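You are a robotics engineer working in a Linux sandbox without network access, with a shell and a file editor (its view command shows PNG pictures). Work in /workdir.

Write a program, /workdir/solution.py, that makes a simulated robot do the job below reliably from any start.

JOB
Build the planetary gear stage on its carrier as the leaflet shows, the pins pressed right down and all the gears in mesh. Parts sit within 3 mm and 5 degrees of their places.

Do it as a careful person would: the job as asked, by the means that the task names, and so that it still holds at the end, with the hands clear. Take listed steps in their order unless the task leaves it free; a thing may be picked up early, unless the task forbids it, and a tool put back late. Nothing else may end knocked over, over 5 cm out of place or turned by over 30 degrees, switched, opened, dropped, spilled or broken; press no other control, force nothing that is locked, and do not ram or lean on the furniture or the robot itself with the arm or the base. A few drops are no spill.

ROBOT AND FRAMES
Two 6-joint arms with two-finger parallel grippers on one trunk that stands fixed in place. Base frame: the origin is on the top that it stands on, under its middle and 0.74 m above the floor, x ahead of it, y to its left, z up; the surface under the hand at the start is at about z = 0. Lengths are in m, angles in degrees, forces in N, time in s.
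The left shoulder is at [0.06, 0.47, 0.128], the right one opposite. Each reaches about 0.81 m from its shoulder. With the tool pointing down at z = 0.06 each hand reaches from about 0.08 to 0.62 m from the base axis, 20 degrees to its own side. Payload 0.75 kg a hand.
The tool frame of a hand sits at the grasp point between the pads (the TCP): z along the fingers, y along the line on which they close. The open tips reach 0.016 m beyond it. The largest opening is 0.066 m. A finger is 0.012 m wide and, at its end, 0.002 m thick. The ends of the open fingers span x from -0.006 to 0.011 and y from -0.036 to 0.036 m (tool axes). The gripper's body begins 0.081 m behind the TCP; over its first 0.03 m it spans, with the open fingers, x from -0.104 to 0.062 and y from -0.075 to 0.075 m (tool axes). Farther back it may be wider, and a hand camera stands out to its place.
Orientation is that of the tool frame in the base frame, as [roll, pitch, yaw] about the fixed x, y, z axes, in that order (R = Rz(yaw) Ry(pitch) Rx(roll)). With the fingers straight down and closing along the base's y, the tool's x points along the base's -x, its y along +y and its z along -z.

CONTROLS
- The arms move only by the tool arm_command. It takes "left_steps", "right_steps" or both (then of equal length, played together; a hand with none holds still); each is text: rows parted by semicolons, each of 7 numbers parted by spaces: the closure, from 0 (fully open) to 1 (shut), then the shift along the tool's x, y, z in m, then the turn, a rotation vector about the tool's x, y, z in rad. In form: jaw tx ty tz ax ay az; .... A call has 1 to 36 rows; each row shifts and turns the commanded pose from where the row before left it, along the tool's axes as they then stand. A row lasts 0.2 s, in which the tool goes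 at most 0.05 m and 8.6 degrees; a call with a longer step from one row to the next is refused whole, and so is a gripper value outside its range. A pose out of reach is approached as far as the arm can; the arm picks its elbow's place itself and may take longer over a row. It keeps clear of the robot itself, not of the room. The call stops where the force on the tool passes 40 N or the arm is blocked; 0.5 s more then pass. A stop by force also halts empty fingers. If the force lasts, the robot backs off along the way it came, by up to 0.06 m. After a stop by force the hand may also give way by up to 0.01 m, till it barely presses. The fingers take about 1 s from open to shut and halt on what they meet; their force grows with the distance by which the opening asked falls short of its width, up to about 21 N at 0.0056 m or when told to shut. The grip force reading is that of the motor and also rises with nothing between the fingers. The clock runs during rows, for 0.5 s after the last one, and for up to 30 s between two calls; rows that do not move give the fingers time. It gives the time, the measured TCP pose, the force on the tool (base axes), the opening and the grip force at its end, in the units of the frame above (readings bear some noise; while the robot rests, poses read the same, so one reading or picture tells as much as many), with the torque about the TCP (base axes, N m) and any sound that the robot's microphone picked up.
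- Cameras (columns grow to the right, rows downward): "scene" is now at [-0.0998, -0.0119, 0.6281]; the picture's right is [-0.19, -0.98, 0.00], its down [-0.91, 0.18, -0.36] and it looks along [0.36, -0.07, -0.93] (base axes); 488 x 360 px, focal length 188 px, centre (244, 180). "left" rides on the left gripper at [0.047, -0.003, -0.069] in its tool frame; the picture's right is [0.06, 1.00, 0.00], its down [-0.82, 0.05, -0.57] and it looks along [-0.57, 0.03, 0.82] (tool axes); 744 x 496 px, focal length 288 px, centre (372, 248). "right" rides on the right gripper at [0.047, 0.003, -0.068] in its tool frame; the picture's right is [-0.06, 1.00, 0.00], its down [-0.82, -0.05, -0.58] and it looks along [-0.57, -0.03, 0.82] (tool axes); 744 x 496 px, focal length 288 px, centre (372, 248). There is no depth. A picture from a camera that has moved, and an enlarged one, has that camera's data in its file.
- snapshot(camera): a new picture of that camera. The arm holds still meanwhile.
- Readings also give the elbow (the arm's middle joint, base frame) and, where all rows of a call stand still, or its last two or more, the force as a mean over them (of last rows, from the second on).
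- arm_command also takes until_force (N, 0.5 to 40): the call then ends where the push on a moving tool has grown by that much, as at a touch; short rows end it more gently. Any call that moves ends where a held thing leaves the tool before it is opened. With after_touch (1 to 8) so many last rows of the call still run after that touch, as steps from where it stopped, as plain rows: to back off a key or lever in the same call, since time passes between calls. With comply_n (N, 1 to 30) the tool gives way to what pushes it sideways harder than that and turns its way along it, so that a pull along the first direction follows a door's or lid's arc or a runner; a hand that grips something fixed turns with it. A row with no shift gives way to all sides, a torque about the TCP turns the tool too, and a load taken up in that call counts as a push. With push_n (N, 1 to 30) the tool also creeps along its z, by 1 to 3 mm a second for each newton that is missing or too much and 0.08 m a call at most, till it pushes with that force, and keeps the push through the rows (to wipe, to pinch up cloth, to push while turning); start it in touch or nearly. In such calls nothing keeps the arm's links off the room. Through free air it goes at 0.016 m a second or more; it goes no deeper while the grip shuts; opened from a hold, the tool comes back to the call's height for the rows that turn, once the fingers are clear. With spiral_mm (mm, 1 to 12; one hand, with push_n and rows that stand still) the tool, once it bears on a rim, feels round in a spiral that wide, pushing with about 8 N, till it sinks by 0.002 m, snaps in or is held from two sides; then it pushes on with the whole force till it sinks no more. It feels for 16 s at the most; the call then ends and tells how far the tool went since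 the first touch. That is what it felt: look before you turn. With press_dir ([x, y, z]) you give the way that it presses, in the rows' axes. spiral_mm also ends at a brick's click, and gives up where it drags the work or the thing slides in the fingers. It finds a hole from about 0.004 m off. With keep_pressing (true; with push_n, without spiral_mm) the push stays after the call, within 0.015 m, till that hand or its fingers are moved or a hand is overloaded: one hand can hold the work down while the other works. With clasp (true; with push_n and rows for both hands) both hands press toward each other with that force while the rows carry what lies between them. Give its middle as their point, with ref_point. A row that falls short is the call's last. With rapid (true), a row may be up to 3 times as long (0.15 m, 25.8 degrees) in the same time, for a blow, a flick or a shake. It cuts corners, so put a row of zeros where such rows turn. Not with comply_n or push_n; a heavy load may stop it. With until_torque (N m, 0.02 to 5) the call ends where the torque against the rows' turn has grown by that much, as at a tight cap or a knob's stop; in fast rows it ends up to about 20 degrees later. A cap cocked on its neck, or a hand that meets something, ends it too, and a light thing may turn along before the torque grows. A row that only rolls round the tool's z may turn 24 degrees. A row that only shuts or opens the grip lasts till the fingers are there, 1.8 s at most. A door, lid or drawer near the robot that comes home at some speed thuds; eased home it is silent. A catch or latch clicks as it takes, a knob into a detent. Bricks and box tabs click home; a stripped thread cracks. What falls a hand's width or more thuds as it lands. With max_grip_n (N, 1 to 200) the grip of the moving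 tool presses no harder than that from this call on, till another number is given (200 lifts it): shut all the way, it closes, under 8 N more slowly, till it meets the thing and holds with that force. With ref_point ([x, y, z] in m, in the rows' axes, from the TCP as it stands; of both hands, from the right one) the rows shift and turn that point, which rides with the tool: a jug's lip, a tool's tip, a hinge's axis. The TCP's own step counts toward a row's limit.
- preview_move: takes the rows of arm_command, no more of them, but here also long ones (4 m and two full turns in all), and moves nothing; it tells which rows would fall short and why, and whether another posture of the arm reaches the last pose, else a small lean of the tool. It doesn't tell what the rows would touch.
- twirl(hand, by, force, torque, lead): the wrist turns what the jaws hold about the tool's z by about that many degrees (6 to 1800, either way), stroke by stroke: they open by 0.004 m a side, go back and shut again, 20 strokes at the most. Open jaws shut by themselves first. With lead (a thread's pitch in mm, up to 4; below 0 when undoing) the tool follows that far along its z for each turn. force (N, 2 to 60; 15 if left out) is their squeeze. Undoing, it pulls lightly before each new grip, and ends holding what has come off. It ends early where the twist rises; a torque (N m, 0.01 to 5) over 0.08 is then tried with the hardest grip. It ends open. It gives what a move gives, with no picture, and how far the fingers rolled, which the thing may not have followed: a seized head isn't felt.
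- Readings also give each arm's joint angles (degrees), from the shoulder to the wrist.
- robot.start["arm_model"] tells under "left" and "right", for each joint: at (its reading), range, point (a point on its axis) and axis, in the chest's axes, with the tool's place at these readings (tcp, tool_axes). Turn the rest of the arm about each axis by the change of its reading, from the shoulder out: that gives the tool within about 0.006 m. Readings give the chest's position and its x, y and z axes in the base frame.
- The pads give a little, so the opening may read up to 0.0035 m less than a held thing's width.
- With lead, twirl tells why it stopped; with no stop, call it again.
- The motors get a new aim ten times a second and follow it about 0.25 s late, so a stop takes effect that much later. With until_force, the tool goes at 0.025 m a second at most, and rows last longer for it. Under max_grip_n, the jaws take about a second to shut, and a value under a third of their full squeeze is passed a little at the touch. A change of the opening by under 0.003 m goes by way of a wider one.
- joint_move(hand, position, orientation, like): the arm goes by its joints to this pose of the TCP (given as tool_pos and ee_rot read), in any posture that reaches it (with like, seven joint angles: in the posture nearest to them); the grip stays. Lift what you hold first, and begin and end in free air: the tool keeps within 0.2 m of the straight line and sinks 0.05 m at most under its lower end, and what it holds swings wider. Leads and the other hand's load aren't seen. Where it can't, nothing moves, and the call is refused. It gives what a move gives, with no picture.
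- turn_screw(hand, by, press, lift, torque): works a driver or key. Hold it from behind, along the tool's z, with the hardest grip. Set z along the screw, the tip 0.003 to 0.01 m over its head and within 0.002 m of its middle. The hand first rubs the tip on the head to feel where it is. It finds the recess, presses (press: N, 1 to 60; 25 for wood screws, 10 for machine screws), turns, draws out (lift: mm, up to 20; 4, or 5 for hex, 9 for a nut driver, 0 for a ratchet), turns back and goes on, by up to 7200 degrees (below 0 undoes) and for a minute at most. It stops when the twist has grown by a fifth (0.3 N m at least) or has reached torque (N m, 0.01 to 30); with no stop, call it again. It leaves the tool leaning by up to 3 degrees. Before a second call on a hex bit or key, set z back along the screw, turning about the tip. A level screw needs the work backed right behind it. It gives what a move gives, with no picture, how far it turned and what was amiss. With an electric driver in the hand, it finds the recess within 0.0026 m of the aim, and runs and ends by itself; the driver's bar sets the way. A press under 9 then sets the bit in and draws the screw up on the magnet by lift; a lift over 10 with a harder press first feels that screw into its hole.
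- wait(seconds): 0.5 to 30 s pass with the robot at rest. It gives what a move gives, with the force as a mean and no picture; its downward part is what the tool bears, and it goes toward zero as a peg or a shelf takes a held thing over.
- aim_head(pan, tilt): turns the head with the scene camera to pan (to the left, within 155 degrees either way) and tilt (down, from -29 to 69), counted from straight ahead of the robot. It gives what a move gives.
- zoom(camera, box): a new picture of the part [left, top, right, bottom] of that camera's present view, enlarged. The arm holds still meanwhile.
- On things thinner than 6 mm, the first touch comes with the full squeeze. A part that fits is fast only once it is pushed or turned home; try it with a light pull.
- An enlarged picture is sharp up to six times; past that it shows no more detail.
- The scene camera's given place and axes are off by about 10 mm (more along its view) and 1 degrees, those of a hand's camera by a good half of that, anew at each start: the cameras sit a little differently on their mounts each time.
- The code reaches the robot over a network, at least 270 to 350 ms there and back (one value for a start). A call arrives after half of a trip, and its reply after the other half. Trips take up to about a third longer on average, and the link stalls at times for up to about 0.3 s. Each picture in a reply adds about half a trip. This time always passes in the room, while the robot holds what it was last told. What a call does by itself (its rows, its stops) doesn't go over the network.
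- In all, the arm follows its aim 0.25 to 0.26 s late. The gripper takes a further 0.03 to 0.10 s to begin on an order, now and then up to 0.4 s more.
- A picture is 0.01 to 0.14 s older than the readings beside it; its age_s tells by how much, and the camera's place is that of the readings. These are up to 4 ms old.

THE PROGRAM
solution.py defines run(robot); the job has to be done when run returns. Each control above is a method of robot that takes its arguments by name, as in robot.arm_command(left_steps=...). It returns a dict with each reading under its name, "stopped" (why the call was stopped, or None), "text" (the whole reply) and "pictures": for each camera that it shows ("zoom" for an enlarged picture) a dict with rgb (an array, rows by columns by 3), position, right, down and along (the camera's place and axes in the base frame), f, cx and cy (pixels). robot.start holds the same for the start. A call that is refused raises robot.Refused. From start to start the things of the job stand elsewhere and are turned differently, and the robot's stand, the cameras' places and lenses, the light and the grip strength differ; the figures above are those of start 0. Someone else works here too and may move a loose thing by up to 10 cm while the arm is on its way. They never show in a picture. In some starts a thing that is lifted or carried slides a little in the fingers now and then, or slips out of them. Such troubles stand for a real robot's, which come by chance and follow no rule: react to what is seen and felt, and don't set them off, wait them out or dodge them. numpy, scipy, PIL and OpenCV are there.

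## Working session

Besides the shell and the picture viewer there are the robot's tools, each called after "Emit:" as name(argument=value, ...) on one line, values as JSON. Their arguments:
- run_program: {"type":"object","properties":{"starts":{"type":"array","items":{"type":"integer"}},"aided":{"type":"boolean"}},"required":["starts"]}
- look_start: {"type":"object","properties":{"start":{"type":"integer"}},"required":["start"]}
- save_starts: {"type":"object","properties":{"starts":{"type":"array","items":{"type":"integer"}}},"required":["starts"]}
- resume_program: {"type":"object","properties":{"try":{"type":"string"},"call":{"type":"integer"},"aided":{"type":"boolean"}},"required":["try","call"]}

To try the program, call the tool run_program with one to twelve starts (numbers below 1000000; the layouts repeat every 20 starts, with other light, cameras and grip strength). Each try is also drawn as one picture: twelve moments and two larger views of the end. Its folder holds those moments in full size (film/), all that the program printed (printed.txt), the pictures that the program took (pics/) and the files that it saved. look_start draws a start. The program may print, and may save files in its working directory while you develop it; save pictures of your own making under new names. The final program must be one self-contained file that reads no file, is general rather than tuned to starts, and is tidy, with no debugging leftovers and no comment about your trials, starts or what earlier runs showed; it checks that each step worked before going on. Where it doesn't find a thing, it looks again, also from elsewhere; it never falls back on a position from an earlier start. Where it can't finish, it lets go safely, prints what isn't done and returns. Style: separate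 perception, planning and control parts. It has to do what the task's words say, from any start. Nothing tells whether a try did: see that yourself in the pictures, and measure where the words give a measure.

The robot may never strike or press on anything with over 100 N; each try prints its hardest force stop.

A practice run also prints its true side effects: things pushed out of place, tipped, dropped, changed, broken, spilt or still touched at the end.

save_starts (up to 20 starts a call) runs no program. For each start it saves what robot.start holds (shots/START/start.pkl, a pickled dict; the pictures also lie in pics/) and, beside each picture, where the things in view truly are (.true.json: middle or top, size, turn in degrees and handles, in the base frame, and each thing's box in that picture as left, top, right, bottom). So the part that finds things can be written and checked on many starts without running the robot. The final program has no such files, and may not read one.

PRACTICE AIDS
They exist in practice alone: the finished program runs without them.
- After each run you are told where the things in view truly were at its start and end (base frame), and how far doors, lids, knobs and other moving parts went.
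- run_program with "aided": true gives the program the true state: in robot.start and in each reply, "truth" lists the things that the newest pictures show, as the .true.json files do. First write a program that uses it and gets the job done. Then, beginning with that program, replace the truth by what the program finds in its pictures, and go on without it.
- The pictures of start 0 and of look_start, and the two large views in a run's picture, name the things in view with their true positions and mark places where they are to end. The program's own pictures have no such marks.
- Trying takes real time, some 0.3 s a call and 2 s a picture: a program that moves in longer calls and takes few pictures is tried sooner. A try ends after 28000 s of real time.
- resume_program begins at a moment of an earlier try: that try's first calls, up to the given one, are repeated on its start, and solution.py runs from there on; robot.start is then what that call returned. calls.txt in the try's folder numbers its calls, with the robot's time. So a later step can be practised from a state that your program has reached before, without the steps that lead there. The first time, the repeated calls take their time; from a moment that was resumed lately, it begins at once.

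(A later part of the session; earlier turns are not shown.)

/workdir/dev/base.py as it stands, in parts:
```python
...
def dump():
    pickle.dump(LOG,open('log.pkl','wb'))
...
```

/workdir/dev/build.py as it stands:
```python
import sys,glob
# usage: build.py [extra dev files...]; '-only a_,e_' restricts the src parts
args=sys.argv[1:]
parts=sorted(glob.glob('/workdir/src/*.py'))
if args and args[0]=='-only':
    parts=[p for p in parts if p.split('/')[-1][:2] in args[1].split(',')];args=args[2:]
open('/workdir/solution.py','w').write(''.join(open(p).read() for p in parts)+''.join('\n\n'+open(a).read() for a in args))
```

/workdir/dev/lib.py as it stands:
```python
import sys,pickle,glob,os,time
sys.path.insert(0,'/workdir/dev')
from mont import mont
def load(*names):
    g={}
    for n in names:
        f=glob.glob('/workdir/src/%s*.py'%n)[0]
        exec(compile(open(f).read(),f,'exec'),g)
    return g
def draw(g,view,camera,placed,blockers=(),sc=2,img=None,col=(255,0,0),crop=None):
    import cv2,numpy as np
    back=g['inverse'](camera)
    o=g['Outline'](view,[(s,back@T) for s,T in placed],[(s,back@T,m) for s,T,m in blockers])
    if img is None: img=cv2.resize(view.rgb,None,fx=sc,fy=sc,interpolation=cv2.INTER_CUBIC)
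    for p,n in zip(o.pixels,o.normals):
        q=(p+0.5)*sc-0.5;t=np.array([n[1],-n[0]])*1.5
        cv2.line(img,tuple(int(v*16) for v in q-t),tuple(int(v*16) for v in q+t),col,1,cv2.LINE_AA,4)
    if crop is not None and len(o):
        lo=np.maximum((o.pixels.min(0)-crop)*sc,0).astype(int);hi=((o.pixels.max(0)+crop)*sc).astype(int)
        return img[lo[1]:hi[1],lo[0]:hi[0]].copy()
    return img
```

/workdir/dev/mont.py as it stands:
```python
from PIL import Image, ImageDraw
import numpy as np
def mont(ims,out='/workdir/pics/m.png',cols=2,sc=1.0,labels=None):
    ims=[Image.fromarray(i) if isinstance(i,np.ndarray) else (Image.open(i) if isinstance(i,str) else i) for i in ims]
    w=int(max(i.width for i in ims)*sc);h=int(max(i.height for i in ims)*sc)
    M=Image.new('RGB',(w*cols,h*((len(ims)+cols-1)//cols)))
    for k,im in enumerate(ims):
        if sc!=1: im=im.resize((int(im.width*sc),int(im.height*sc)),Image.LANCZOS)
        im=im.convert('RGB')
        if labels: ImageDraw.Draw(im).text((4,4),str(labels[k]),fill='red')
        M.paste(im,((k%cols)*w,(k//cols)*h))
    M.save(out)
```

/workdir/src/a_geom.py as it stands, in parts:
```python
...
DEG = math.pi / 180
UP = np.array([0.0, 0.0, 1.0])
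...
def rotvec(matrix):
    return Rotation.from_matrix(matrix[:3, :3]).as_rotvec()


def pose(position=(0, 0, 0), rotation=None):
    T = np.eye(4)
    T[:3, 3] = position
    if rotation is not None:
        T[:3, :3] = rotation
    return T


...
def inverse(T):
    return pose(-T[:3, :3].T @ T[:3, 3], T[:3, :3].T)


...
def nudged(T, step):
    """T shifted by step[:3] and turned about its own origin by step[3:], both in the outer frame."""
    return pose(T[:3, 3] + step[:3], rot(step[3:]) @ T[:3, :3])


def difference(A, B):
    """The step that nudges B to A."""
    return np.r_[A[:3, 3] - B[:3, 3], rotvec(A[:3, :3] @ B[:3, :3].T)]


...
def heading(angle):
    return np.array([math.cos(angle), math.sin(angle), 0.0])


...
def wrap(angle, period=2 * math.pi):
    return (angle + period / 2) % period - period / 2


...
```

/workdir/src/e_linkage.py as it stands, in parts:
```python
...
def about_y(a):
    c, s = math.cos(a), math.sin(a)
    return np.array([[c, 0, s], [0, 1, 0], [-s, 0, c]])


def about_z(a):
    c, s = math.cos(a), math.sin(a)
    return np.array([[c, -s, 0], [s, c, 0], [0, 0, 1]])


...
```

```bash
cd /workdir/dev; cat > steps.py <<'EOF'
from lib import *
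g=load('a_','e_');globals().update(g)
np.set_printoptions(precision=2,suppress=True,linewidth=220,floatmode='fixed',sign=' ')
D=pickle.load(open('../runs/006_start1/steps.pkl','rb'))
prev=None
for h,tag,c,q,r in D:
    if prev is not None: print(h[0],'%-5s'%tag,'dcmd',np.degrees(c-prev[0]),'dq',np.degrees(q-prev[1]),'c-q',np.degrees(c-q),r[h+'_force'])
    prev=(c,q)
EOF
python3 steps.py
```

```text
r far   dcmd [ 19.81  40.50 -36.16  -3.00  -1.34  19.81] dq [ 19.24  40.85 -35.51  -2.87  -1.53  19.12] c-q [ 0.38 -0.19 -0.39  0.37 -0.13  0.21] [-1.6, -7.3, -2.6]
r in    dcmd [ 3.00  3.00 -3.00  3.00 -3.00  3.00] dq [ 3.25  3.03 -2.79  2.55 -2.65  3.06] c-q [ 0.13 -0.21 -0.60  0.82 -0.48  0.15] [-1.5, -9.0, -1.4]
r wait  dcmd [ 0.00  0.00  0.00  0.00  0.00  0.00] dq [ 0.01  0.00 -0.04  0.00 -0.06  0.01] c-q [ 0.12 -0.21 -0.56  0.82 -0.42  0.14] [-1.3, -7.3, 0.1]
r wait  dcmd [ 0.00  0.00  0.00  0.00  0.00  0.00] dq [ 0.00  0.06 -0.15  0.00 -0.02  0.00] c-q [ 0.12 -0.28 -0.41  0.82 -0.40  0.14] [-1.0, -6.2, -0.1]
r fwd   dcmd [ 0.04  0.04 -0.04  0.04 -0.04  0.04] dq [ 0.02  0.05 -0.02  0.00 -0.03  0.02] c-q [ 0.15 -0.29 -0.43  0.86 -0.42  0.16] [-0.1, -9.6, -1.1]
r fwd   dcmd [ 0.04  0.04 -0.04  0.04 -0.04  0.04] dq [ 0.00  0.02 -0.03  0.10 -0.09 -0.01] c-q [ 0.18 -0.27 -0.44  0.80 -0.37  0.22] [-1.7, -5.5, 0.3]
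r fwd   dcmd [ 0.04  0.04 -0.04  0.04 -0.04  0.04] dq [ 0.01 -0.01  0.02  0.00 -0.11  0.01] c-q [ 0.22 -0.22 -0.50  0.84 -0.30  0.25] [-1.0, -8.5, -1.5]
r fwd   dcmd [ 0.04  0.04 -0.04  0.04 -0.04  0.04] dq [ 0.01  0.08 -0.14  0.00  0.07  0.01] c-q [ 0.25 -0.25 -0.39  0.88 -0.41  0.28] [-0.8, -9.1, -0.7]
r fwd   dcmd [ 0.04  0.04 -0.04  0.04 -0.04  0.04] dq [ 0.07  0.04 -0.04  0.10 -0.19  0.16] c-q [ 0.22 -0.25 -0.39  0.81 -0.26  0.17] [-0.3, -4.1, 0.4]
r fwd   dcmd [ 0.04  0.04 -0.04  0.04 -0.04  0.04] dq [ 0.05  0.05 -0.08  0.00  0.03  0.05] c-q [ 0.20 -0.26 -0.36  0.85 -0.33  0.15] [-0.5, -3.0, 0.7]
r fwd   dcmd [ 0.04  0.04 -0.04  0.04 -0.04  0.04] dq [ 0.06 -0.03  0.10  0.00 -0.07  0.06] c-q [ 0.19 -0.19 -0.50  0.89 -0.30  0.13] [-1.5, -7.7, -1.1]
r fwd   dcmd [ 0.04  0.04 -0.04  0.04 -0.04  0.04] dq [ 0.10  0.09 -0.21  0.00  0.02  0.10] c-q [ 0.12 -0.24 -0.32  0.93 -0.35  0.07] [-1.6, -8.9, -1.8]
r back  dcmd [-0.06 -0.17  0.14 -0.07  0.09 -0.09] dq [ 0.00  0.04 -0.08  0.00  0.04  0.00] c-q [ 0.06 -0.45 -0.10  0.86 -0.31 -0.02] [0.0, -7.9, -0.9]
r back  dcmd [-0.06 -0.17  0.14 -0.07  0.09 -0.09] dq [-0.04  0.02 -0.05  0.10  0.03 -0.06] c-q [ 0.04 -0.64  0.08  0.69 -0.25 -0.05] [0.1, 1.0, 0.3]
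r back  dcmd [-0.06 -0.17  0.14 -0.07  0.09 -0.09] dq [ 0.01 -0.02  0.05  0.00 -0.03  0.01] c-q [-0.03 -0.79  0.17  0.62 -0.12 -0.15] [1.2, 5.9, 1.3]
r back  dcmd [-0.06 -0.17  0.14 -0.07  0.09 -0.09] dq [-0.00 -0.03  0.09 -0.00 -0.06 -0.00] c-q [-0.09 -0.92  0.22  0.55  0.02 -0.24] [1.5, 3.1, 0.2]
r back  dcmd [-0.06 -0.17  0.14 -0.07  0.09 -0.09] dq [ 0.01  0.03  0.11  0.00  0.06  0.01] c-q [-0.16 -1.12  0.25  0.48  0.06 -0.34] [0.8, 8.4, 0.1]
r back  dcmd [-0.06 -0.17  0.14 -0.07  0.09 -0.09] dq [ 0.01 -0.06  0.11 -0.30  0.26  0.06] c-q [-0.23 -1.23  0.28  0.71 -0.11 -0.49] [1.4, 7.5, -0.1]
r back  dcmd [-0.06 -0.17  0.14 -0.07  0.09 -0.09] dq [-0.01 -0.03  0.05  0.00  0.08 -0.01] c-q [-0.28 -1.37  0.37  0.64 -0.10 -0.57] [1.7, 6.1, -0.1]
r back  dcmd [-0.06 -0.17  0.14 -0.07  0.09 -0.09] dq [-0.00 -0.02  0.02 -0.00  0.00 -0.00] c-q [-0.34 -1.52  0.49  0.57 -0.02 -0.66] [1.2, 9.4, 0.4]
r back  dcmd [-0.06 -0.17  0.14 -0.07  0.09 -0.09] dq [-0.15  0.01  0.19 -0.00  0.10 -0.15] c-q [-0.25 -1.69  0.44  0.50 -0.03 -0.60] [1.4, 12.1, -0.6]
r back  dcmd [-0.06 -0.17  0.14 -0.07  0.09 -0.09] dq [-0.05 -0.25  0.33 -0.00 -0.08 -0.05] c-q [-0.26 -1.61  0.25  0.43  0.14 -0.65] [2.1, 11.6, 0.2]
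r back  dcmd [-0.06 -0.17  0.14 -0.07  0.09 -0.09] dq [-0.03 -0.14  0.18 -0.12  0.16 -0.51] c-q [-0.30 -1.64  0.22  0.48  0.07 -0.23] [1.5, 10.5, -0.8]
r back  dcmd [-0.06 -0.17  0.14 -0.07  0.09 -0.09] dq [-0.04 -0.32  0.38 -0.00  0.04 -0.04] c-q [-0.32 -1.49 -0.02  0.41  0.12 -0.28] [1.7, 12.7, -0.3]
r back  dcmd [-0.06 -0.17  0.14 -0.07  0.09 -0.09] dq [-0.13 -0.06  0.02 -0.00  0.04 -0.13] c-q [-0.25 -1.60  0.10  0.35  0.18 -0.24] [1.7, 11.6, -0.4]
r back  dcmd [-0.06 -0.17  0.14 -0.07  0.09 -0.09] dq [-0.06 -0.03 -0.02 -0.21  0.35 -0.03] c-q [-0.25 -1.74  0.26  0.49 -0.08 -0.30] [1.6, 8.0, -1.4]
r back2 dcmd [-0.20 -0.20  0.20 -0.20  0.20 -0.20] dq [-0.29 -0.34  0.13 -0.11  0.20 -0.28] c-q [-0.16 -1.61  0.32  0.40 -0.08 -0.22] [0.5, 7.2, -0.5]
r back2 dcmd [-0.20 -0.20  0.20 -0.20  0.20 -0.20] dq [-0.16 -0.13  0.15 -0.22  0.16 -0.23] c-q [-0.20 -1.68  0.37  0.41 -0.04 -0.19] [1.6, 10.2, -1.0]
r back2 dcmd [-0.20 -0.20  0.20 -0.20  0.20 -0.20] dq [-0.24 -0.20  0.10 -0.11  0.18 -0.23] c-q [-0.16 -1.68  0.47  0.33 -0.02 -0.17] [2.4, 10.2, -0.8]
r back2 dcmd [-0.20 -0.20  0.20 -0.20  0.20 -0.20] dq [-0.08 -0.36  0.60 -0.52  0.05 -0.10] c-q [-0.28 -1.52  0.07  0.65  0.13 -0.26] [1.2, 10.6, -0.4]
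r swing dcmd [ 2.00  2.00 -2.00  2.00 -2.00  2.00] dq [ 1.65  0.39 -1.06  1.70 -1.47  1.80] c-q [ 0.07  0.08 -0.87  0.94 -0.40 -0.06] [-0.6, -8.1, -1.0]
r wait  dcmd [ 0.00  0.00  0.00  0.00  0.00  0.00] dq [-0.03  0.03 -0.06  0.10 -0.07 -0.05] c-q [ 0.10  0.06 -0.81  0.84 -0.33 -0.01] [-0.8, -7.9, -0.5]
r swing dcmd [-2.00 -2.00  2.00 -2.00  2.00 -2.00] dq [-1.64 -0.28  0.95 -1.79  1.28 -1.46] c-q [-0.26 -1.66  0.24  0.63  0.39 -0.55] [2.0, 10.3, -0.7]
r wait  dcmd [ 0.00  0.00  0.00  0.00  0.00  0.00] dq [-0.01 -0.09  0.09 -0.00  0.00 -0.01] c-q [-0.25 -1.57  0.15  0.63  0.38 -0.54] [2.5, 9.9, -0.4]
r swing dcmd [ 2.00  2.00 -2.00  2.00 -2.00  2.00] dq [ 1.76  0.62 -1.47  1.79 -0.90  1.38] c-q [-0.01 -0.19 -0.37  0.84 -0.72  0.08] [-1.1, -8.5, -1.3]
r wait  dcmd [ 0.00  0.00  0.00  0.00  0.00  0.00] dq [ 0.01  0.02 -0.07 -0.00 -0.05  0.01] c-q [-0.02 -0.21 -0.30  0.84 -0.67  0.07] [-0.2, -8.7, -0.6]
r swing dcmd [-2.00 -2.00  2.00 -2.00  2.00 -2.00] dq [-1.88 -0.61  1.20 -1.59  1.26 -1.54] c-q [-0.14 -1.60  0.50  0.43  0.07 -0.38] [2.0, 10.2, -0.5]
r wait  dcmd [ 0.00  0.00  0.00  0.00  0.00  0.00] dq [ 0.00 -0.11  0.15 -0.00 -0.04  0.00] c-q [-0.14 -1.50  0.35  0.43  0.11 -0.39] [2.4, 10.0, -0.2]
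r far   dcmd [-21.49 -40.64  36.72   1.46   2.60   0.23] dq [-21.36 -41.78  36.84   1.38   2.88   0.10] c-q [-0.27 -0.36  0.23  0.51 -0.17 -0.26] [2.3, 5.4, 1.2]
r far   dcmd [ -1.49  -4.52  20.09  -3.00 -12.57  -1.49] dq [ -1.67  -4.73  19.82  -2.66 -12.03  -1.35] c-q [-0.09 -0.14  0.50  0.17 -0.70 -0.40] [2.3, 4.5, 0.6]
r in    dcmd [ 3.00  3.00 -3.00  3.00 -3.00  3.00] dq [ 2.78  2.43 -2.06  2.52 -3.22  2.73] c-q [ 0.14  0.42 -0.44  0.64 -0.49 -0.13] [-2.6, -3.8, -1.3]
r wait  dcmd [ 0.00  0.00  0.00  0.00  0.00  0.00] dq [ 0.01 -0.00 -0.06  0.00 -0.04  0.01] c-q [ 0.13  0.43 -0.38  0.64 -0.45 -0.14] [-2.8, -3.9, -1.4]
r wait  dcmd [ 0.00  0.00  0.00  0.00  0.00  0.00] dq [-0.03  0.05 -0.14 -0.00 -0.00 -0.03] c-q [ 0.16  0.38 -0.24  0.64 -0.44 -0.11] [-1.6, -3.3, -0.7]
r fwd   dcmd [ 0.04  0.04 -0.04  0.04 -0.04  0.04] dq [ 0.13  0.08 -0.00  0.00 -0.07  0.13] c-q [ 0.07  0.34 -0.28  0.68 -0.41 -0.20] [-1.7, -2.4, -0.2]
r fwd   dcmd [ 0.04  0.04 -0.04  0.04 -0.04  0.04] dq [ 0.35  0.04 -0.04  0.00 -0.00  0.35] c-q [-0.24  0.34 -0.28  0.72 -0.45 -0.51] [-1.1, -2.2, -1.7]
r fwd   dcmd [ 0.04  0.04 -0.04  0.04 -0.04  0.04] dq [ 0.09  0.14 -0.06  0.00  0.01  0.09] c-q [-0.29  0.24 -0.26  0.76 -0.50 -0.56] [-1.4, -3.6, 0.1]
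r fwd   dcmd [ 0.04  0.04 -0.04  0.04 -0.04  0.04] dq [ 0.04 -0.03  0.00 -0.00 -0.07  0.04] c-q [-0.29  0.30 -0.30  0.80 -0.47 -0.56] [-1.3, -2.9, -0.4]
r fwd   dcmd [ 0.04  0.04 -0.04  0.04 -0.04  0.04] dq [ 0.10  0.09 -0.01  0.00 -0.08  0.11] c-q [-0.35  0.25 -0.33  0.84 -0.43 -0.62] [-1.9, -3.4, 0.3]
r fwd   dcmd [ 0.04  0.04 -0.04  0.04 -0.04  0.04] dq [ 0.00  0.00  0.00  0.00  0.00  0.00] c-q [-0.31  0.29 -0.37  0.88 -0.47 -0.58] [-0.5, -3.2, 0.4]
r fwd   dcmd [ 0.04  0.04 -0.04  0.04 -0.04  0.04] dq [-0.00  0.15 -0.06  0.11 -0.19 -0.04] c-q [-0.27  0.19 -0.35  0.82 -0.33 -0.50] [-1.3, 0.0, -0.5]
r fwd   dcmd [ 0.04  0.04 -0.04  0.04 -0.04  0.04] dq [-0.01 -0.04  0.01  0.10 -0.27 -0.05] c-q [-0.22  0.27 -0.40  0.75 -0.09 -0.41] [0.3, -0.9, -0.2]
r back  dcmd [-0.06 -0.17  0.14 -0.07  0.09 -0.09] dq [-0.01  0.03 -0.02  0.00 -0.00 -0.01] c-q [-0.27  0.07 -0.24  0.68  0.00 -0.50] [1.3, 3.3, 0.0]
r back  dcmd [-0.06 -0.17  0.14 -0.07  0.09 -0.09] dq [-0.01 -0.03 -0.01  0.00  0.05 -0.11] c-q [-0.32 -0.06 -0.09  0.61  0.05 -0.47] [1.4, 5.5, 0.4]
r back  dcmd [-0.06 -0.17  0.14 -0.07  0.09 -0.09] dq [-0.05 -0.06  0.07  0.00 -0.01 -0.05] c-q [-0.33 -0.17 -0.02  0.54  0.15 -0.51] [2.1, 3.7, 0.2]
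r back  dcmd [-0.06 -0.17  0.14 -0.07  0.09 -0.09] dq [-0.05 -0.02  0.03  0.00 -0.02 -0.05] c-q [-0.34 -0.33  0.09  0.47  0.26 -0.56] [2.3, 4.9, -1.1]
r back  dcmd [-0.06 -0.17  0.14 -0.07  0.09 -0.09] dq [ 0.01 -0.19  0.04 -0.00  0.06  0.11] c-q [-0.40 -0.30  0.19  0.40  0.29 -0.75] [2.9, 5.1, 0.5]
r back  dcmd [-0.06 -0.17  0.14 -0.07  0.09 -0.09] dq [-0.20 -0.33  0.34 -0.11 -0.01 -0.16] c-q [-0.26 -0.14 -0.01  0.44  0.39 -0.68] [2.6, 5.3, -0.1]
r back  dcmd [-0.06 -0.17  0.14 -0.07  0.09 -0.09] dq [-0.14 -0.30  0.08  0.00  0.22 -0.15] c-q [-0.18 -0.01  0.05  0.37  0.26 -0.62] [1.6, 4.5, 0.4]
r back  dcmd [-0.06 -0.17  0.14 -0.07  0.09 -0.09] dq [-0.08 -0.03  0.07 -0.32  0.26 -0.16] c-q [-0.16 -0.15  0.12  0.62  0.09 -0.55] [2.2, 3.6, -0.1]
r back  dcmd [-0.06 -0.17  0.14 -0.07  0.09 -0.09] dq [ 0.01 -0.04  0.01  0.00  0.13 -0.09] c-q [-0.24 -0.28  0.25  0.55  0.05 -0.55] [2.8, 5.7, 1.0]
r back  dcmd [-0.06 -0.17  0.14 -0.07  0.09 -0.09] dq [-0.04 -0.30  0.22  0.00 -0.03 -0.04] c-q [-0.25 -0.15  0.17  0.48  0.17 -0.60] [3.0, 5.0, 0.1]
r back  dcmd [-0.06 -0.17  0.14 -0.07  0.09 -0.09] dq [-0.07 -0.30  0.24 -0.00  0.05 -0.27] c-q [-0.24 -0.03  0.06  0.41  0.21 -0.42] [1.8, 5.0, -1.0]
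r back  dcmd [-0.06 -0.17  0.14 -0.07  0.09 -0.09] dq [-0.21 -0.21  0.15 -0.00  0.06 -0.22] c-q [-0.08  0.02  0.05  0.34  0.24 -0.29] [3.4, 5.6, 0.5]
r back  dcmd [-0.06 -0.17  0.14 -0.07  0.09 -0.09] dq [-0.18 -0.22  0.12  0.00  0.10 -0.28] c-q [ 0.04  0.07  0.07  0.27  0.23 -0.10] [2.8, 5.4, -0.3]
r back  dcmd [-0.06 -0.17  0.14 -0.07  0.09 -0.09] dq [-0.01 -0.01  0.07 -0.32  0.23  0.20] c-q [-0.02 -0.09  0.14  0.52  0.08 -0.39] [1.7, 3.5, -0.4]
r back2 dcmd [-0.20 -0.20  0.20 -0.20  0.20 -0.20] dq [-0.02 -0.21  0.35 -0.00  0.05 -0.12] c-q [-0.20 -0.08 -0.01  0.33  0.23 -0.47] [2.6, 4.3, 0.6]
r back2 dcmd [-0.20 -0.20  0.20 -0.20  0.20 -0.20] dq [-0.07  0.01  0.02 -0.33  0.27  0.04] c-q [-0.32 -0.28  0.16  0.45  0.16 -0.71] [2.1, 5.3, -0.5]
r back2 dcmd [-0.20 -0.20  0.20 -0.20  0.20 -0.20] dq [-0.24 -0.42  0.33 -0.11 -0.02 -0.20] c-q [-0.28 -0.06  0.03  0.36  0.38 -0.71] [2.8, 5.5, -0.2]
r back2 dcmd [-0.20 -0.20  0.20 -0.20  0.20 -0.20] dq [-0.17 -0.13  0.09 -0.23  0.42 -0.61] c-q [-0.31 -0.13  0.14  0.40  0.17 -0.30] [3.7, 5.2, 0.7]
r swing dcmd [ 2.00  2.00 -2.00  2.00 -2.00  2.00] dq [ 1.54  1.62 -1.08  1.75 -1.59  1.94] c-q [ 0.15  0.25 -0.78  0.65 -0.24 -0.24] [-2.0, -4.0, -1.5]
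r wait  dcmd [ 0.00  0.00  0.00  0.00  0.00  0.00] dq [-0.04  0.13 -0.27  0.11  0.04  0.02] c-q [ 0.19  0.12 -0.51  0.54 -0.29 -0.26] [-2.1, -3.9, -1.9]
r swing dcmd [-2.00 -2.00  2.00 -2.00  2.00 -2.00] dq [-1.28 -1.57  1.17 -1.85  1.66 -1.65] c-q [-0.52 -0.31  0.31  0.39  0.05 -0.61] [1.5, 5.1, 0.3]
r wait  dcmd [ 0.00  0.00  0.00  0.00  0.00  0.00] dq [-0.03 -0.00  0.02 -0.00  0.08 -0.03] c-q [-0.49 -0.30  0.29  0.39 -0.02 -0.58] [2.8, 3.6, -0.6]
r swing dcmd [ 2.00  2.00 -2.00  2.00 -2.00  2.00] dq [ 1.50  1.22 -1.15  1.75 -1.42  1.91] c-q [ 0.00  0.48 -0.56  0.65 -0.60 -0.49] [-2.1, -4.1, -1.0]
r wait  dcmd [ 0.00  0.00  0.00  0.00  0.00  0.00] dq [-0.01  0.10 -0.02  0.11 -0.18 -0.05] c-q [ 0.01  0.37 -0.54  0.54 -0.42 -0.45] [-2.6, -3.7, -1.0]
r swing dcmd [-2.00 -2.00  2.00 -2.00  2.00 -2.00] dq [-1.47 -1.44  1.30 -1.74  1.30 -1.87] c-q [-0.52 -0.19  0.17  0.28  0.28 -0.58] [2.0, 4.0, 0.3]
r wait  dcmd [ 0.00  0.00  0.00  0.00  0.00  0.00] dq [-0.01 -0.08  0.10 -0.00 -0.02 -0.01] c-q [-0.51 -0.11  0.07  0.28  0.31 -0.57] [2.6, 4.4, -0.3]
r far   dcmd [ -0.19   4.38 -19.53   1.46  13.83   0.23] dq [ -0.37   4.14 -19.08   1.23  14.37  -0.02] c-q [-0.33  0.13 -0.39  0.51 -0.23 -0.32] [-2.1, -2.7, -4.0]
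r far   dcmd [-35.31  -8.52  -8.50  -0.05  17.69  23.72] dq [-35.33  -8.01  -8.64   0.27  17.67  23.66] c-q [-0.31 -0.38 -0.24  0.19 -0.22 -0.26] [0.1, 0.3, -3.7]
l far   dcmd [-79.75   8.52   8.50   0.05 -17.69   0.60] dq [-80.25   9.27   7.90   0.89 -17.64  -0.16] c-q [ 0.19 -1.13  0.36 -0.65 -0.26  0.50] [3.6, -4.7, 2.3]
l far   dcmd [-25.81  40.50 -36.16  -3.00  -1.34 -25.81] dq [-25.64  39.35 -34.61  -2.51  -1.77 -25.52] c-q [ 0.02  0.02 -1.19 -1.14  0.17  0.20] [-0.9, 6.8, -0.6]
l in    dcmd [ 3.00  3.00 -3.00  3.00 -3.00  3.00] dq [ 2.81  3.31 -3.56  2.77 -2.64  2.60] c-q [ 0.21 -0.29 -0.63 -0.91 -0.19  0.61] [-1.1, 6.8, -1.2]
l swing dcmd [ 2.00  2.00 -2.00  2.00 -2.00  2.00] dq [ 2.08  1.88 -2.16  1.82 -1.71  2.08] c-q [ 0.12 -0.17 -0.47 -0.73 -0.48  0.53] [-2.2, 8.0, -0.4]
l wait  dcmd [ 0.00  0.00  0.00  0.00  0.00  0.00] dq [ 0.00  0.03 -0.06 -0.00 -0.07  0.10] c-q [ 0.12 -0.19 -0.41 -0.72 -0.41  0.43] [-2.2, 6.8, 0.8]
l swing dcmd [-2.00 -2.00  2.00 -2.00  2.00 -2.00] dq [-1.79 -0.15  1.05 -1.80  1.68 -1.39] c-q [-0.09 -2.05  0.54 -0.92 -0.09 -0.18] [2.7, -10.3, -0.2]
l wait  dcmd [ 0.00  0.00  0.00  0.00  0.00  0.00] dq [-0.02 -0.08  0.09 -0.00 -0.01 -0.02] c-q [-0.07 -1.97  0.45 -0.92 -0.08 -0.16] [2.7, -9.9, -1.2]
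l swing dcmd [ 2.00  2.00 -2.00  2.00 -2.00  2.00] dq [ 1.75  0.19 -1.01  2.01 -1.66  1.31] c-q [ 0.18 -0.16 -0.54 -0.93 -0.42  0.53] [-1.5, 7.4, 0.3]
l wait  dcmd [ 0.00  0.00  0.00  0.00  0.00  0.00] dq [-0.02  0.04 -0.06  0.10 -0.08 -0.04] c-q [ 0.20 -0.20 -0.47 -1.03 -0.34  0.57] [-1.8, 7.3, -0.1]
l swing dcmd [-2.00 -2.00  2.00 -2.00  2.00 -2.00] dq [-1.89 -0.23  1.17 -1.91  1.64 -1.46] c-q [ 0.08 -1.97  0.35 -1.12  0.02  0.03] [1.6, -10.2, -1.0]
l wait  dcmd [ 0.00  0.00  0.00  0.00  0.00  0.00] dq [-0.01 -0.07  0.08 -0.00 -0.01 -0.01] c-q [ 0.09 -1.90  0.27 -1.12  0.03  0.03] [1.9, -9.4, -2.2]
l far   dcmd [ 22.81 -43.50  39.16  -0.00   4.34   1.51] dq [ 22.37 -44.49  39.08  -0.21   4.20   1.07] c-q [ 0.53 -0.91  0.35 -0.91  0.17  0.47] [3.7, -5.9, 1.1]
l far   dcmd [ -4.51  -4.52  20.09  -3.00 -12.57  -4.51] dq [ -3.92  -5.00  20.34  -2.85 -12.43  -4.39] c-q [-0.05 -0.42  0.10 -1.07  0.03  0.36] [2.2, -4.8, 1.7]
l in    dcmd [ 3.00  3.00 -3.00  3.00 -3.00  3.00] dq [ 2.65  2.55 -2.59  2.79 -2.75  2.71] c-q [ 0.30  0.02 -0.31 -0.86 -0.22  0.65] [-2.0, 3.3, -0.9]
l swing dcmd [ 2.00  2.00 -2.00  2.00 -2.00  2.00] dq [ 2.03  1.71 -1.69  1.48 -1.90  2.02] c-q [ 0.26  0.31 -0.62 -0.34 -0.32  0.63] [-3.6, 4.4, -0.1]
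l wait  dcmd [ 0.00  0.00  0.00  0.00  0.00  0.00] dq [-0.04  0.10 -0.06  0.44 -0.06 -0.12] c-q [ 0.31  0.21 -0.57 -0.77 -0.26  0.74] [-2.0, 4.4, -0.1]
l swing dcmd [-2.00 -2.00  2.00 -2.00  2.00 -2.00] dq [-1.79 -1.25  1.36 -1.59  1.58 -1.73] c-q [ 0.10 -0.54  0.07 -1.18  0.16  0.48] [3.8, -4.5, -0.3]
l wait  dcmd [ 0.00  0.00  0.00  0.00  0.00  0.00] dq [-0.01  0.02  0.03 -0.11  0.06  0.03] c-q [ 0.11 -0.55  0.05 -1.08  0.10  0.44] [3.1, -5.0, -0.7]
l swing dcmd [ 2.00  2.00 -2.00  2.00 -2.00  2.00] dq [ 1.98  1.22 -1.55  1.37 -1.35  1.92] c-q [ 0.13  0.23 -0.41 -0.44 -0.54  0.52] [-2.6, 3.3, -0.7]
l wait  dcmd [ 0.00  0.00  0.00  0.00  0.00  0.00] dq [ 0.02  0.07 -0.10 -0.00  0.03  0.02] c-q [ 0.10  0.16 -0.31 -0.44 -0.58  0.50] [-4.1, 3.7, 0.1]
l swing dcmd [-2.00 -2.00  2.00 -2.00  2.00 -2.00] dq [-1.91 -1.05  1.05 -1.26  1.58 -1.89] c-q [ 0.01 -0.79  0.64 -1.18 -0.15  0.38] [2.3, -4.5, -0.7]
l wait  dcmd [ 0.00  0.00  0.00  0.00  0.00  0.00] dq [-0.14 -0.18  0.11 -0.00  0.07 -0.14] c-q [ 0.15 -0.61  0.53 -1.18 -0.22  0.52] [3.0, -5.2, -1.2]
l far   dcmd [  1.51   1.52 -17.09  -0.00  15.57   1.51] dq [  1.34   0.66 -16.03  -0.38  15.05   1.69] c-q [ 0.32  0.25 -0.53 -0.80  0.30  0.34] [-3.0, 3.1, -3.3]
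l far   dcmd [ 57.34  14.97 -29.31   0.20  15.04  -1.66] dq [ 57.66  15.16 -29.74  -0.60  15.19  -1.02] c-q [ 0.00  0.05 -0.10 -0.00  0.15 -0.30] [-6.2, -0.3, -5.1]
```

```bash
cd /workdir; ls runs/006_start1 runs/006_start1/film; python3 -c "
from PIL import Image
print(Image.open('runs/006_start1/film.png').size)"
```

```text
runs/006_start1:
calls.txt
film
film.png
pics
printed.txt
solution.py
steps.pkl

runs/006_start1/film:
00_0s.png
01_19s.png
02_31s.png
03_48s.png
04_65s.png
05_79s.png
06_98s.png
07_110s.png
08_132s.png
09_162s.png
10_183s.png
11_208s.png
(1280, 1000)
```

View /workdir/runs/006_start1/film.png

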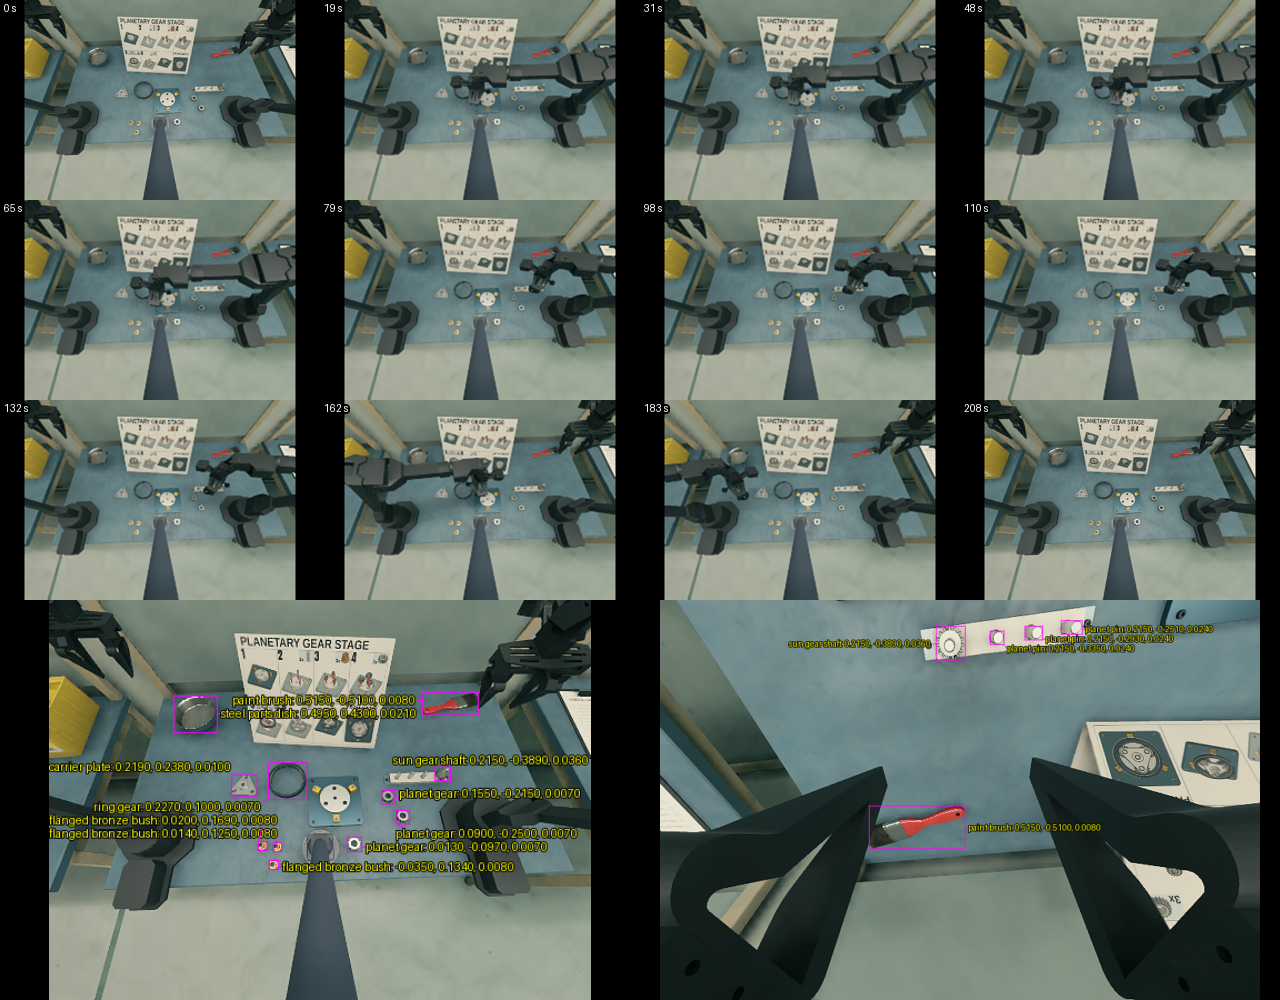

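```bash
cd /workdir; cat > dev/x_prev.py <<'EOF'
import pickle,time
def run(robot):
    out=[]
    h='right';sg=-1
    rd=lambda r,h:pose(r[h+'_tool_pos'],Rotation.from_euler('xyz',r[h+'_ee_rot'],degrees=True).as_matrix())
    C={h:rd(robot.start,h) for h in('left','right')}
    def txt(h,Ts):
        rows=[];A=C[h]
        for T in Ts:
            D=inverse(A)@T;A=T;rows.append([0,*D[:3,3],*rotvec(D)])
        return {h+'_steps':'; '.join(' '.join('%.7f'%v for v in x) for x in rows)}
    def go(h,T,n=25):
        d=difference(T,C[h]);r=robot.arm_command(**txt(h,[nudged(C[h],d*(i+1)/n) for i in range(n)]));C[h]=T;print(r['text'][:200]);return r
    dn=lambda p,yaw:pose(p,about_z(yaw*DEG)@about_y(math.pi))
    go(h,dn([0.2,-0.25,0.2],60))
    t0=time.time()
    for ang in(-90,-45,0,-130):
      for z in(0.02,0.06,0.12):
        for rel in (0,45,90,135,180,-135,-90,-45):
            if ang!=-90 and rel%90: continue
            # rel 0: the camera points away from the trunk
            yaw=ang+180+rel
            u=heading(ang*DEG)
            Ts=[dn([0.2,-0.25,0.2],60+wrap(yaw-60,360)/2)]+[dn(u*d+UP*z,yaw) for d in np.arange(0.21,0.05,-0.005)]
            try: r=robot.preview_move(**txt(h,Ts))
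            except robot.Refused as e: print('refused',e);continue
            out.append((ang,z,rel,r))
    print(time.time()-t0)
    pics=[]
    go('left',dn([0.22,0.2,0.12],-90))
    for T in(pose([0.25,-0.2,0.2],about_z(140*DEG)@about_y(130*DEG)),pose([0.22,-0.1,0.16],about_z(90*DEG)@about_y(120*DEG))):
        go(h,T);pics.append(robot.snapshot(camera=h)['pictures'][h])
    go('left',dn([0.22,0.2,0.12],0));pics.append(robot.snapshot(camera=h)['pictures'][h])
    go(h,pose([0.0,-0.25,0.2],about_z(90*DEG)@about_y(125*DEG)));pics.append(robot.snapshot(camera=h)['pictures'][h])
    pickle.dump((out,[dict(p) for p in pics]),open('prev.pkl','wb'))
EOF
python3 dev/build.py -only a_,e_ dev/x_prev.py
```

```text
(no output)
```

Emit:
run_program(starts=[1])

```text
start 1: the program ran to its end; ended at 58 s after 70 calls; force stops 0; side effects: none; picture: runs/007_start1/film.png
truly, at the start (base frame, m): flanged bronze bush middle [0.014, 0.125, 0.008], turned -90.0 degrees; planet gear middle [0.013, -0.097, 0.007], turned -74.0 degrees; flanged bronze bush middle [-0.035, 0.134, 0.008], turned -53.0 degrees; planet gear middle [0.155, -0.215, 0.007], turned -91.0 degrees; flanged bronze bush middle [0.02, 0.169, 0.008], turned -110.0 degrees; planet gear middle [0.09, -0.25, 0.007], turned -43.0 degrees; sun gear shaft middle [0.215, -0.389, 0.036], turned -90.0 degrees; carrier plate middle [0.219, 0.238, 0.01], turned -95.0 degrees; ring gear middle [0.227, 0.1, 0.007], turned -101.0 degrees; planet pin middle [0.215, -0.251, 0.024], turned -90.0 degrees; planet pin middle [0.215, -0.293, 0.024], turned -90.0 degrees; planet pin middle [0.215, -0.335, 0.024], turned -90.0 degrees; steel parts dish middle [0.495, 0.43, 0.021], turned -90.0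 degrees; paint brush middle [0.515, -0.51, 0.008], turned -76.0 degrees
truly, at the end (base frame, m): flanged bronze bush middle [0.014, 0.125, 0.008], turned -90.0 degrees; planet gear middle [0.013, -0.097, 0.007], turned -74.0 degrees; flanged bronze bush middle [-0.035, 0.134, 0.008], turned -53.0 degrees; planet gear middle [0.155, -0.215, 0.007], turned -91.0 degrees; flanged bronze bush middle [0.02, 0.169, 0.008], turned -110.0 degrees; planet gear middle [0.09, -0.25, 0.007], turned -43.0 degrees; sun gear shaft middle [0.215, -0.389, 0.036], turned -90.0 degrees; carrier plate middle [0.219, 0.238, 0.01], turned -95.0 degrees; ring gear middle [0.227, 0.1, 0.007], turned -101.0 degrees; gear stage leaflet middle [0.455, 0.001, 0.133], turned -96.0 degrees; steel parts dish middle [0.495, 0.43, 0.021], turned -90.0 degrees
clock: 5.7
left_tool_pos: [0.3968, 0.4695, 0.2741]
left_ee_rot: [179.8, -0.7, -180.0]
left_force: [0.2, 0.0, 1.3]
left_wrist_torque: [0.01, 0.07, 0.02]
left_gripper_width: 0.0661
left_finger_force: 0.
41.691179037094116
clock: 32.4
left_tool_pos: [0.2239, 0.2029, 0.1197]
left_ee_rot: [179.4, -0.5, 90.4]
left_force: [-1.6, 1.1, 2.2]
left_wrist_torque: [0.19, 0.07, -0.01]
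left_gripper_width: 0.0661
left_finger_force: 0
clock: 38.2
left_tool_pos: [0.2234, 0.2022, 0.1192]
left_ee_rot: [179.4, -0.6, 90.2]
left_force: [-1.2, 1.0, 1.6]
left_wrist_torque: [0.01, 0.06, 0.04]
left_gripper_width: 0.0661
left_finger_force: 0.
clock: 44.6
left_tool_pos: [0.2235, 0.2019, 0.1191]
left_ee_rot: [179.4, -0.6, 90.2]
left_force: [-1.7, 2.0, 0.5]
left_wrist_torque: [-0.01, 0.05, 0.03]
left_gripper_width: 0.0661
left_finger_force: 0
clock: 51.1
left_tool_pos: [0.2216, 0.201, 0.1181]
left_ee_rot: [179.3, 0.7, 179.7]
left_force: [-1.8, 1.6, -0.6]
left_wrist_torque: [-0.2, -0.07, 0.03]
left_gripper_width: 0.0661
left_finger_force: 0
clock: 57.7
left_tool_pos: [0.2216, 0.201, 0.1181]
left_ee_rot: [179.3, 0.7, -180.0]
left_force: [-1.3, 1.3, -0.2]
left_wrist_torque: [-0.06, 0.0, 0.0]
left_gripper_width: 0.0661
left_finger_force: 0.
```

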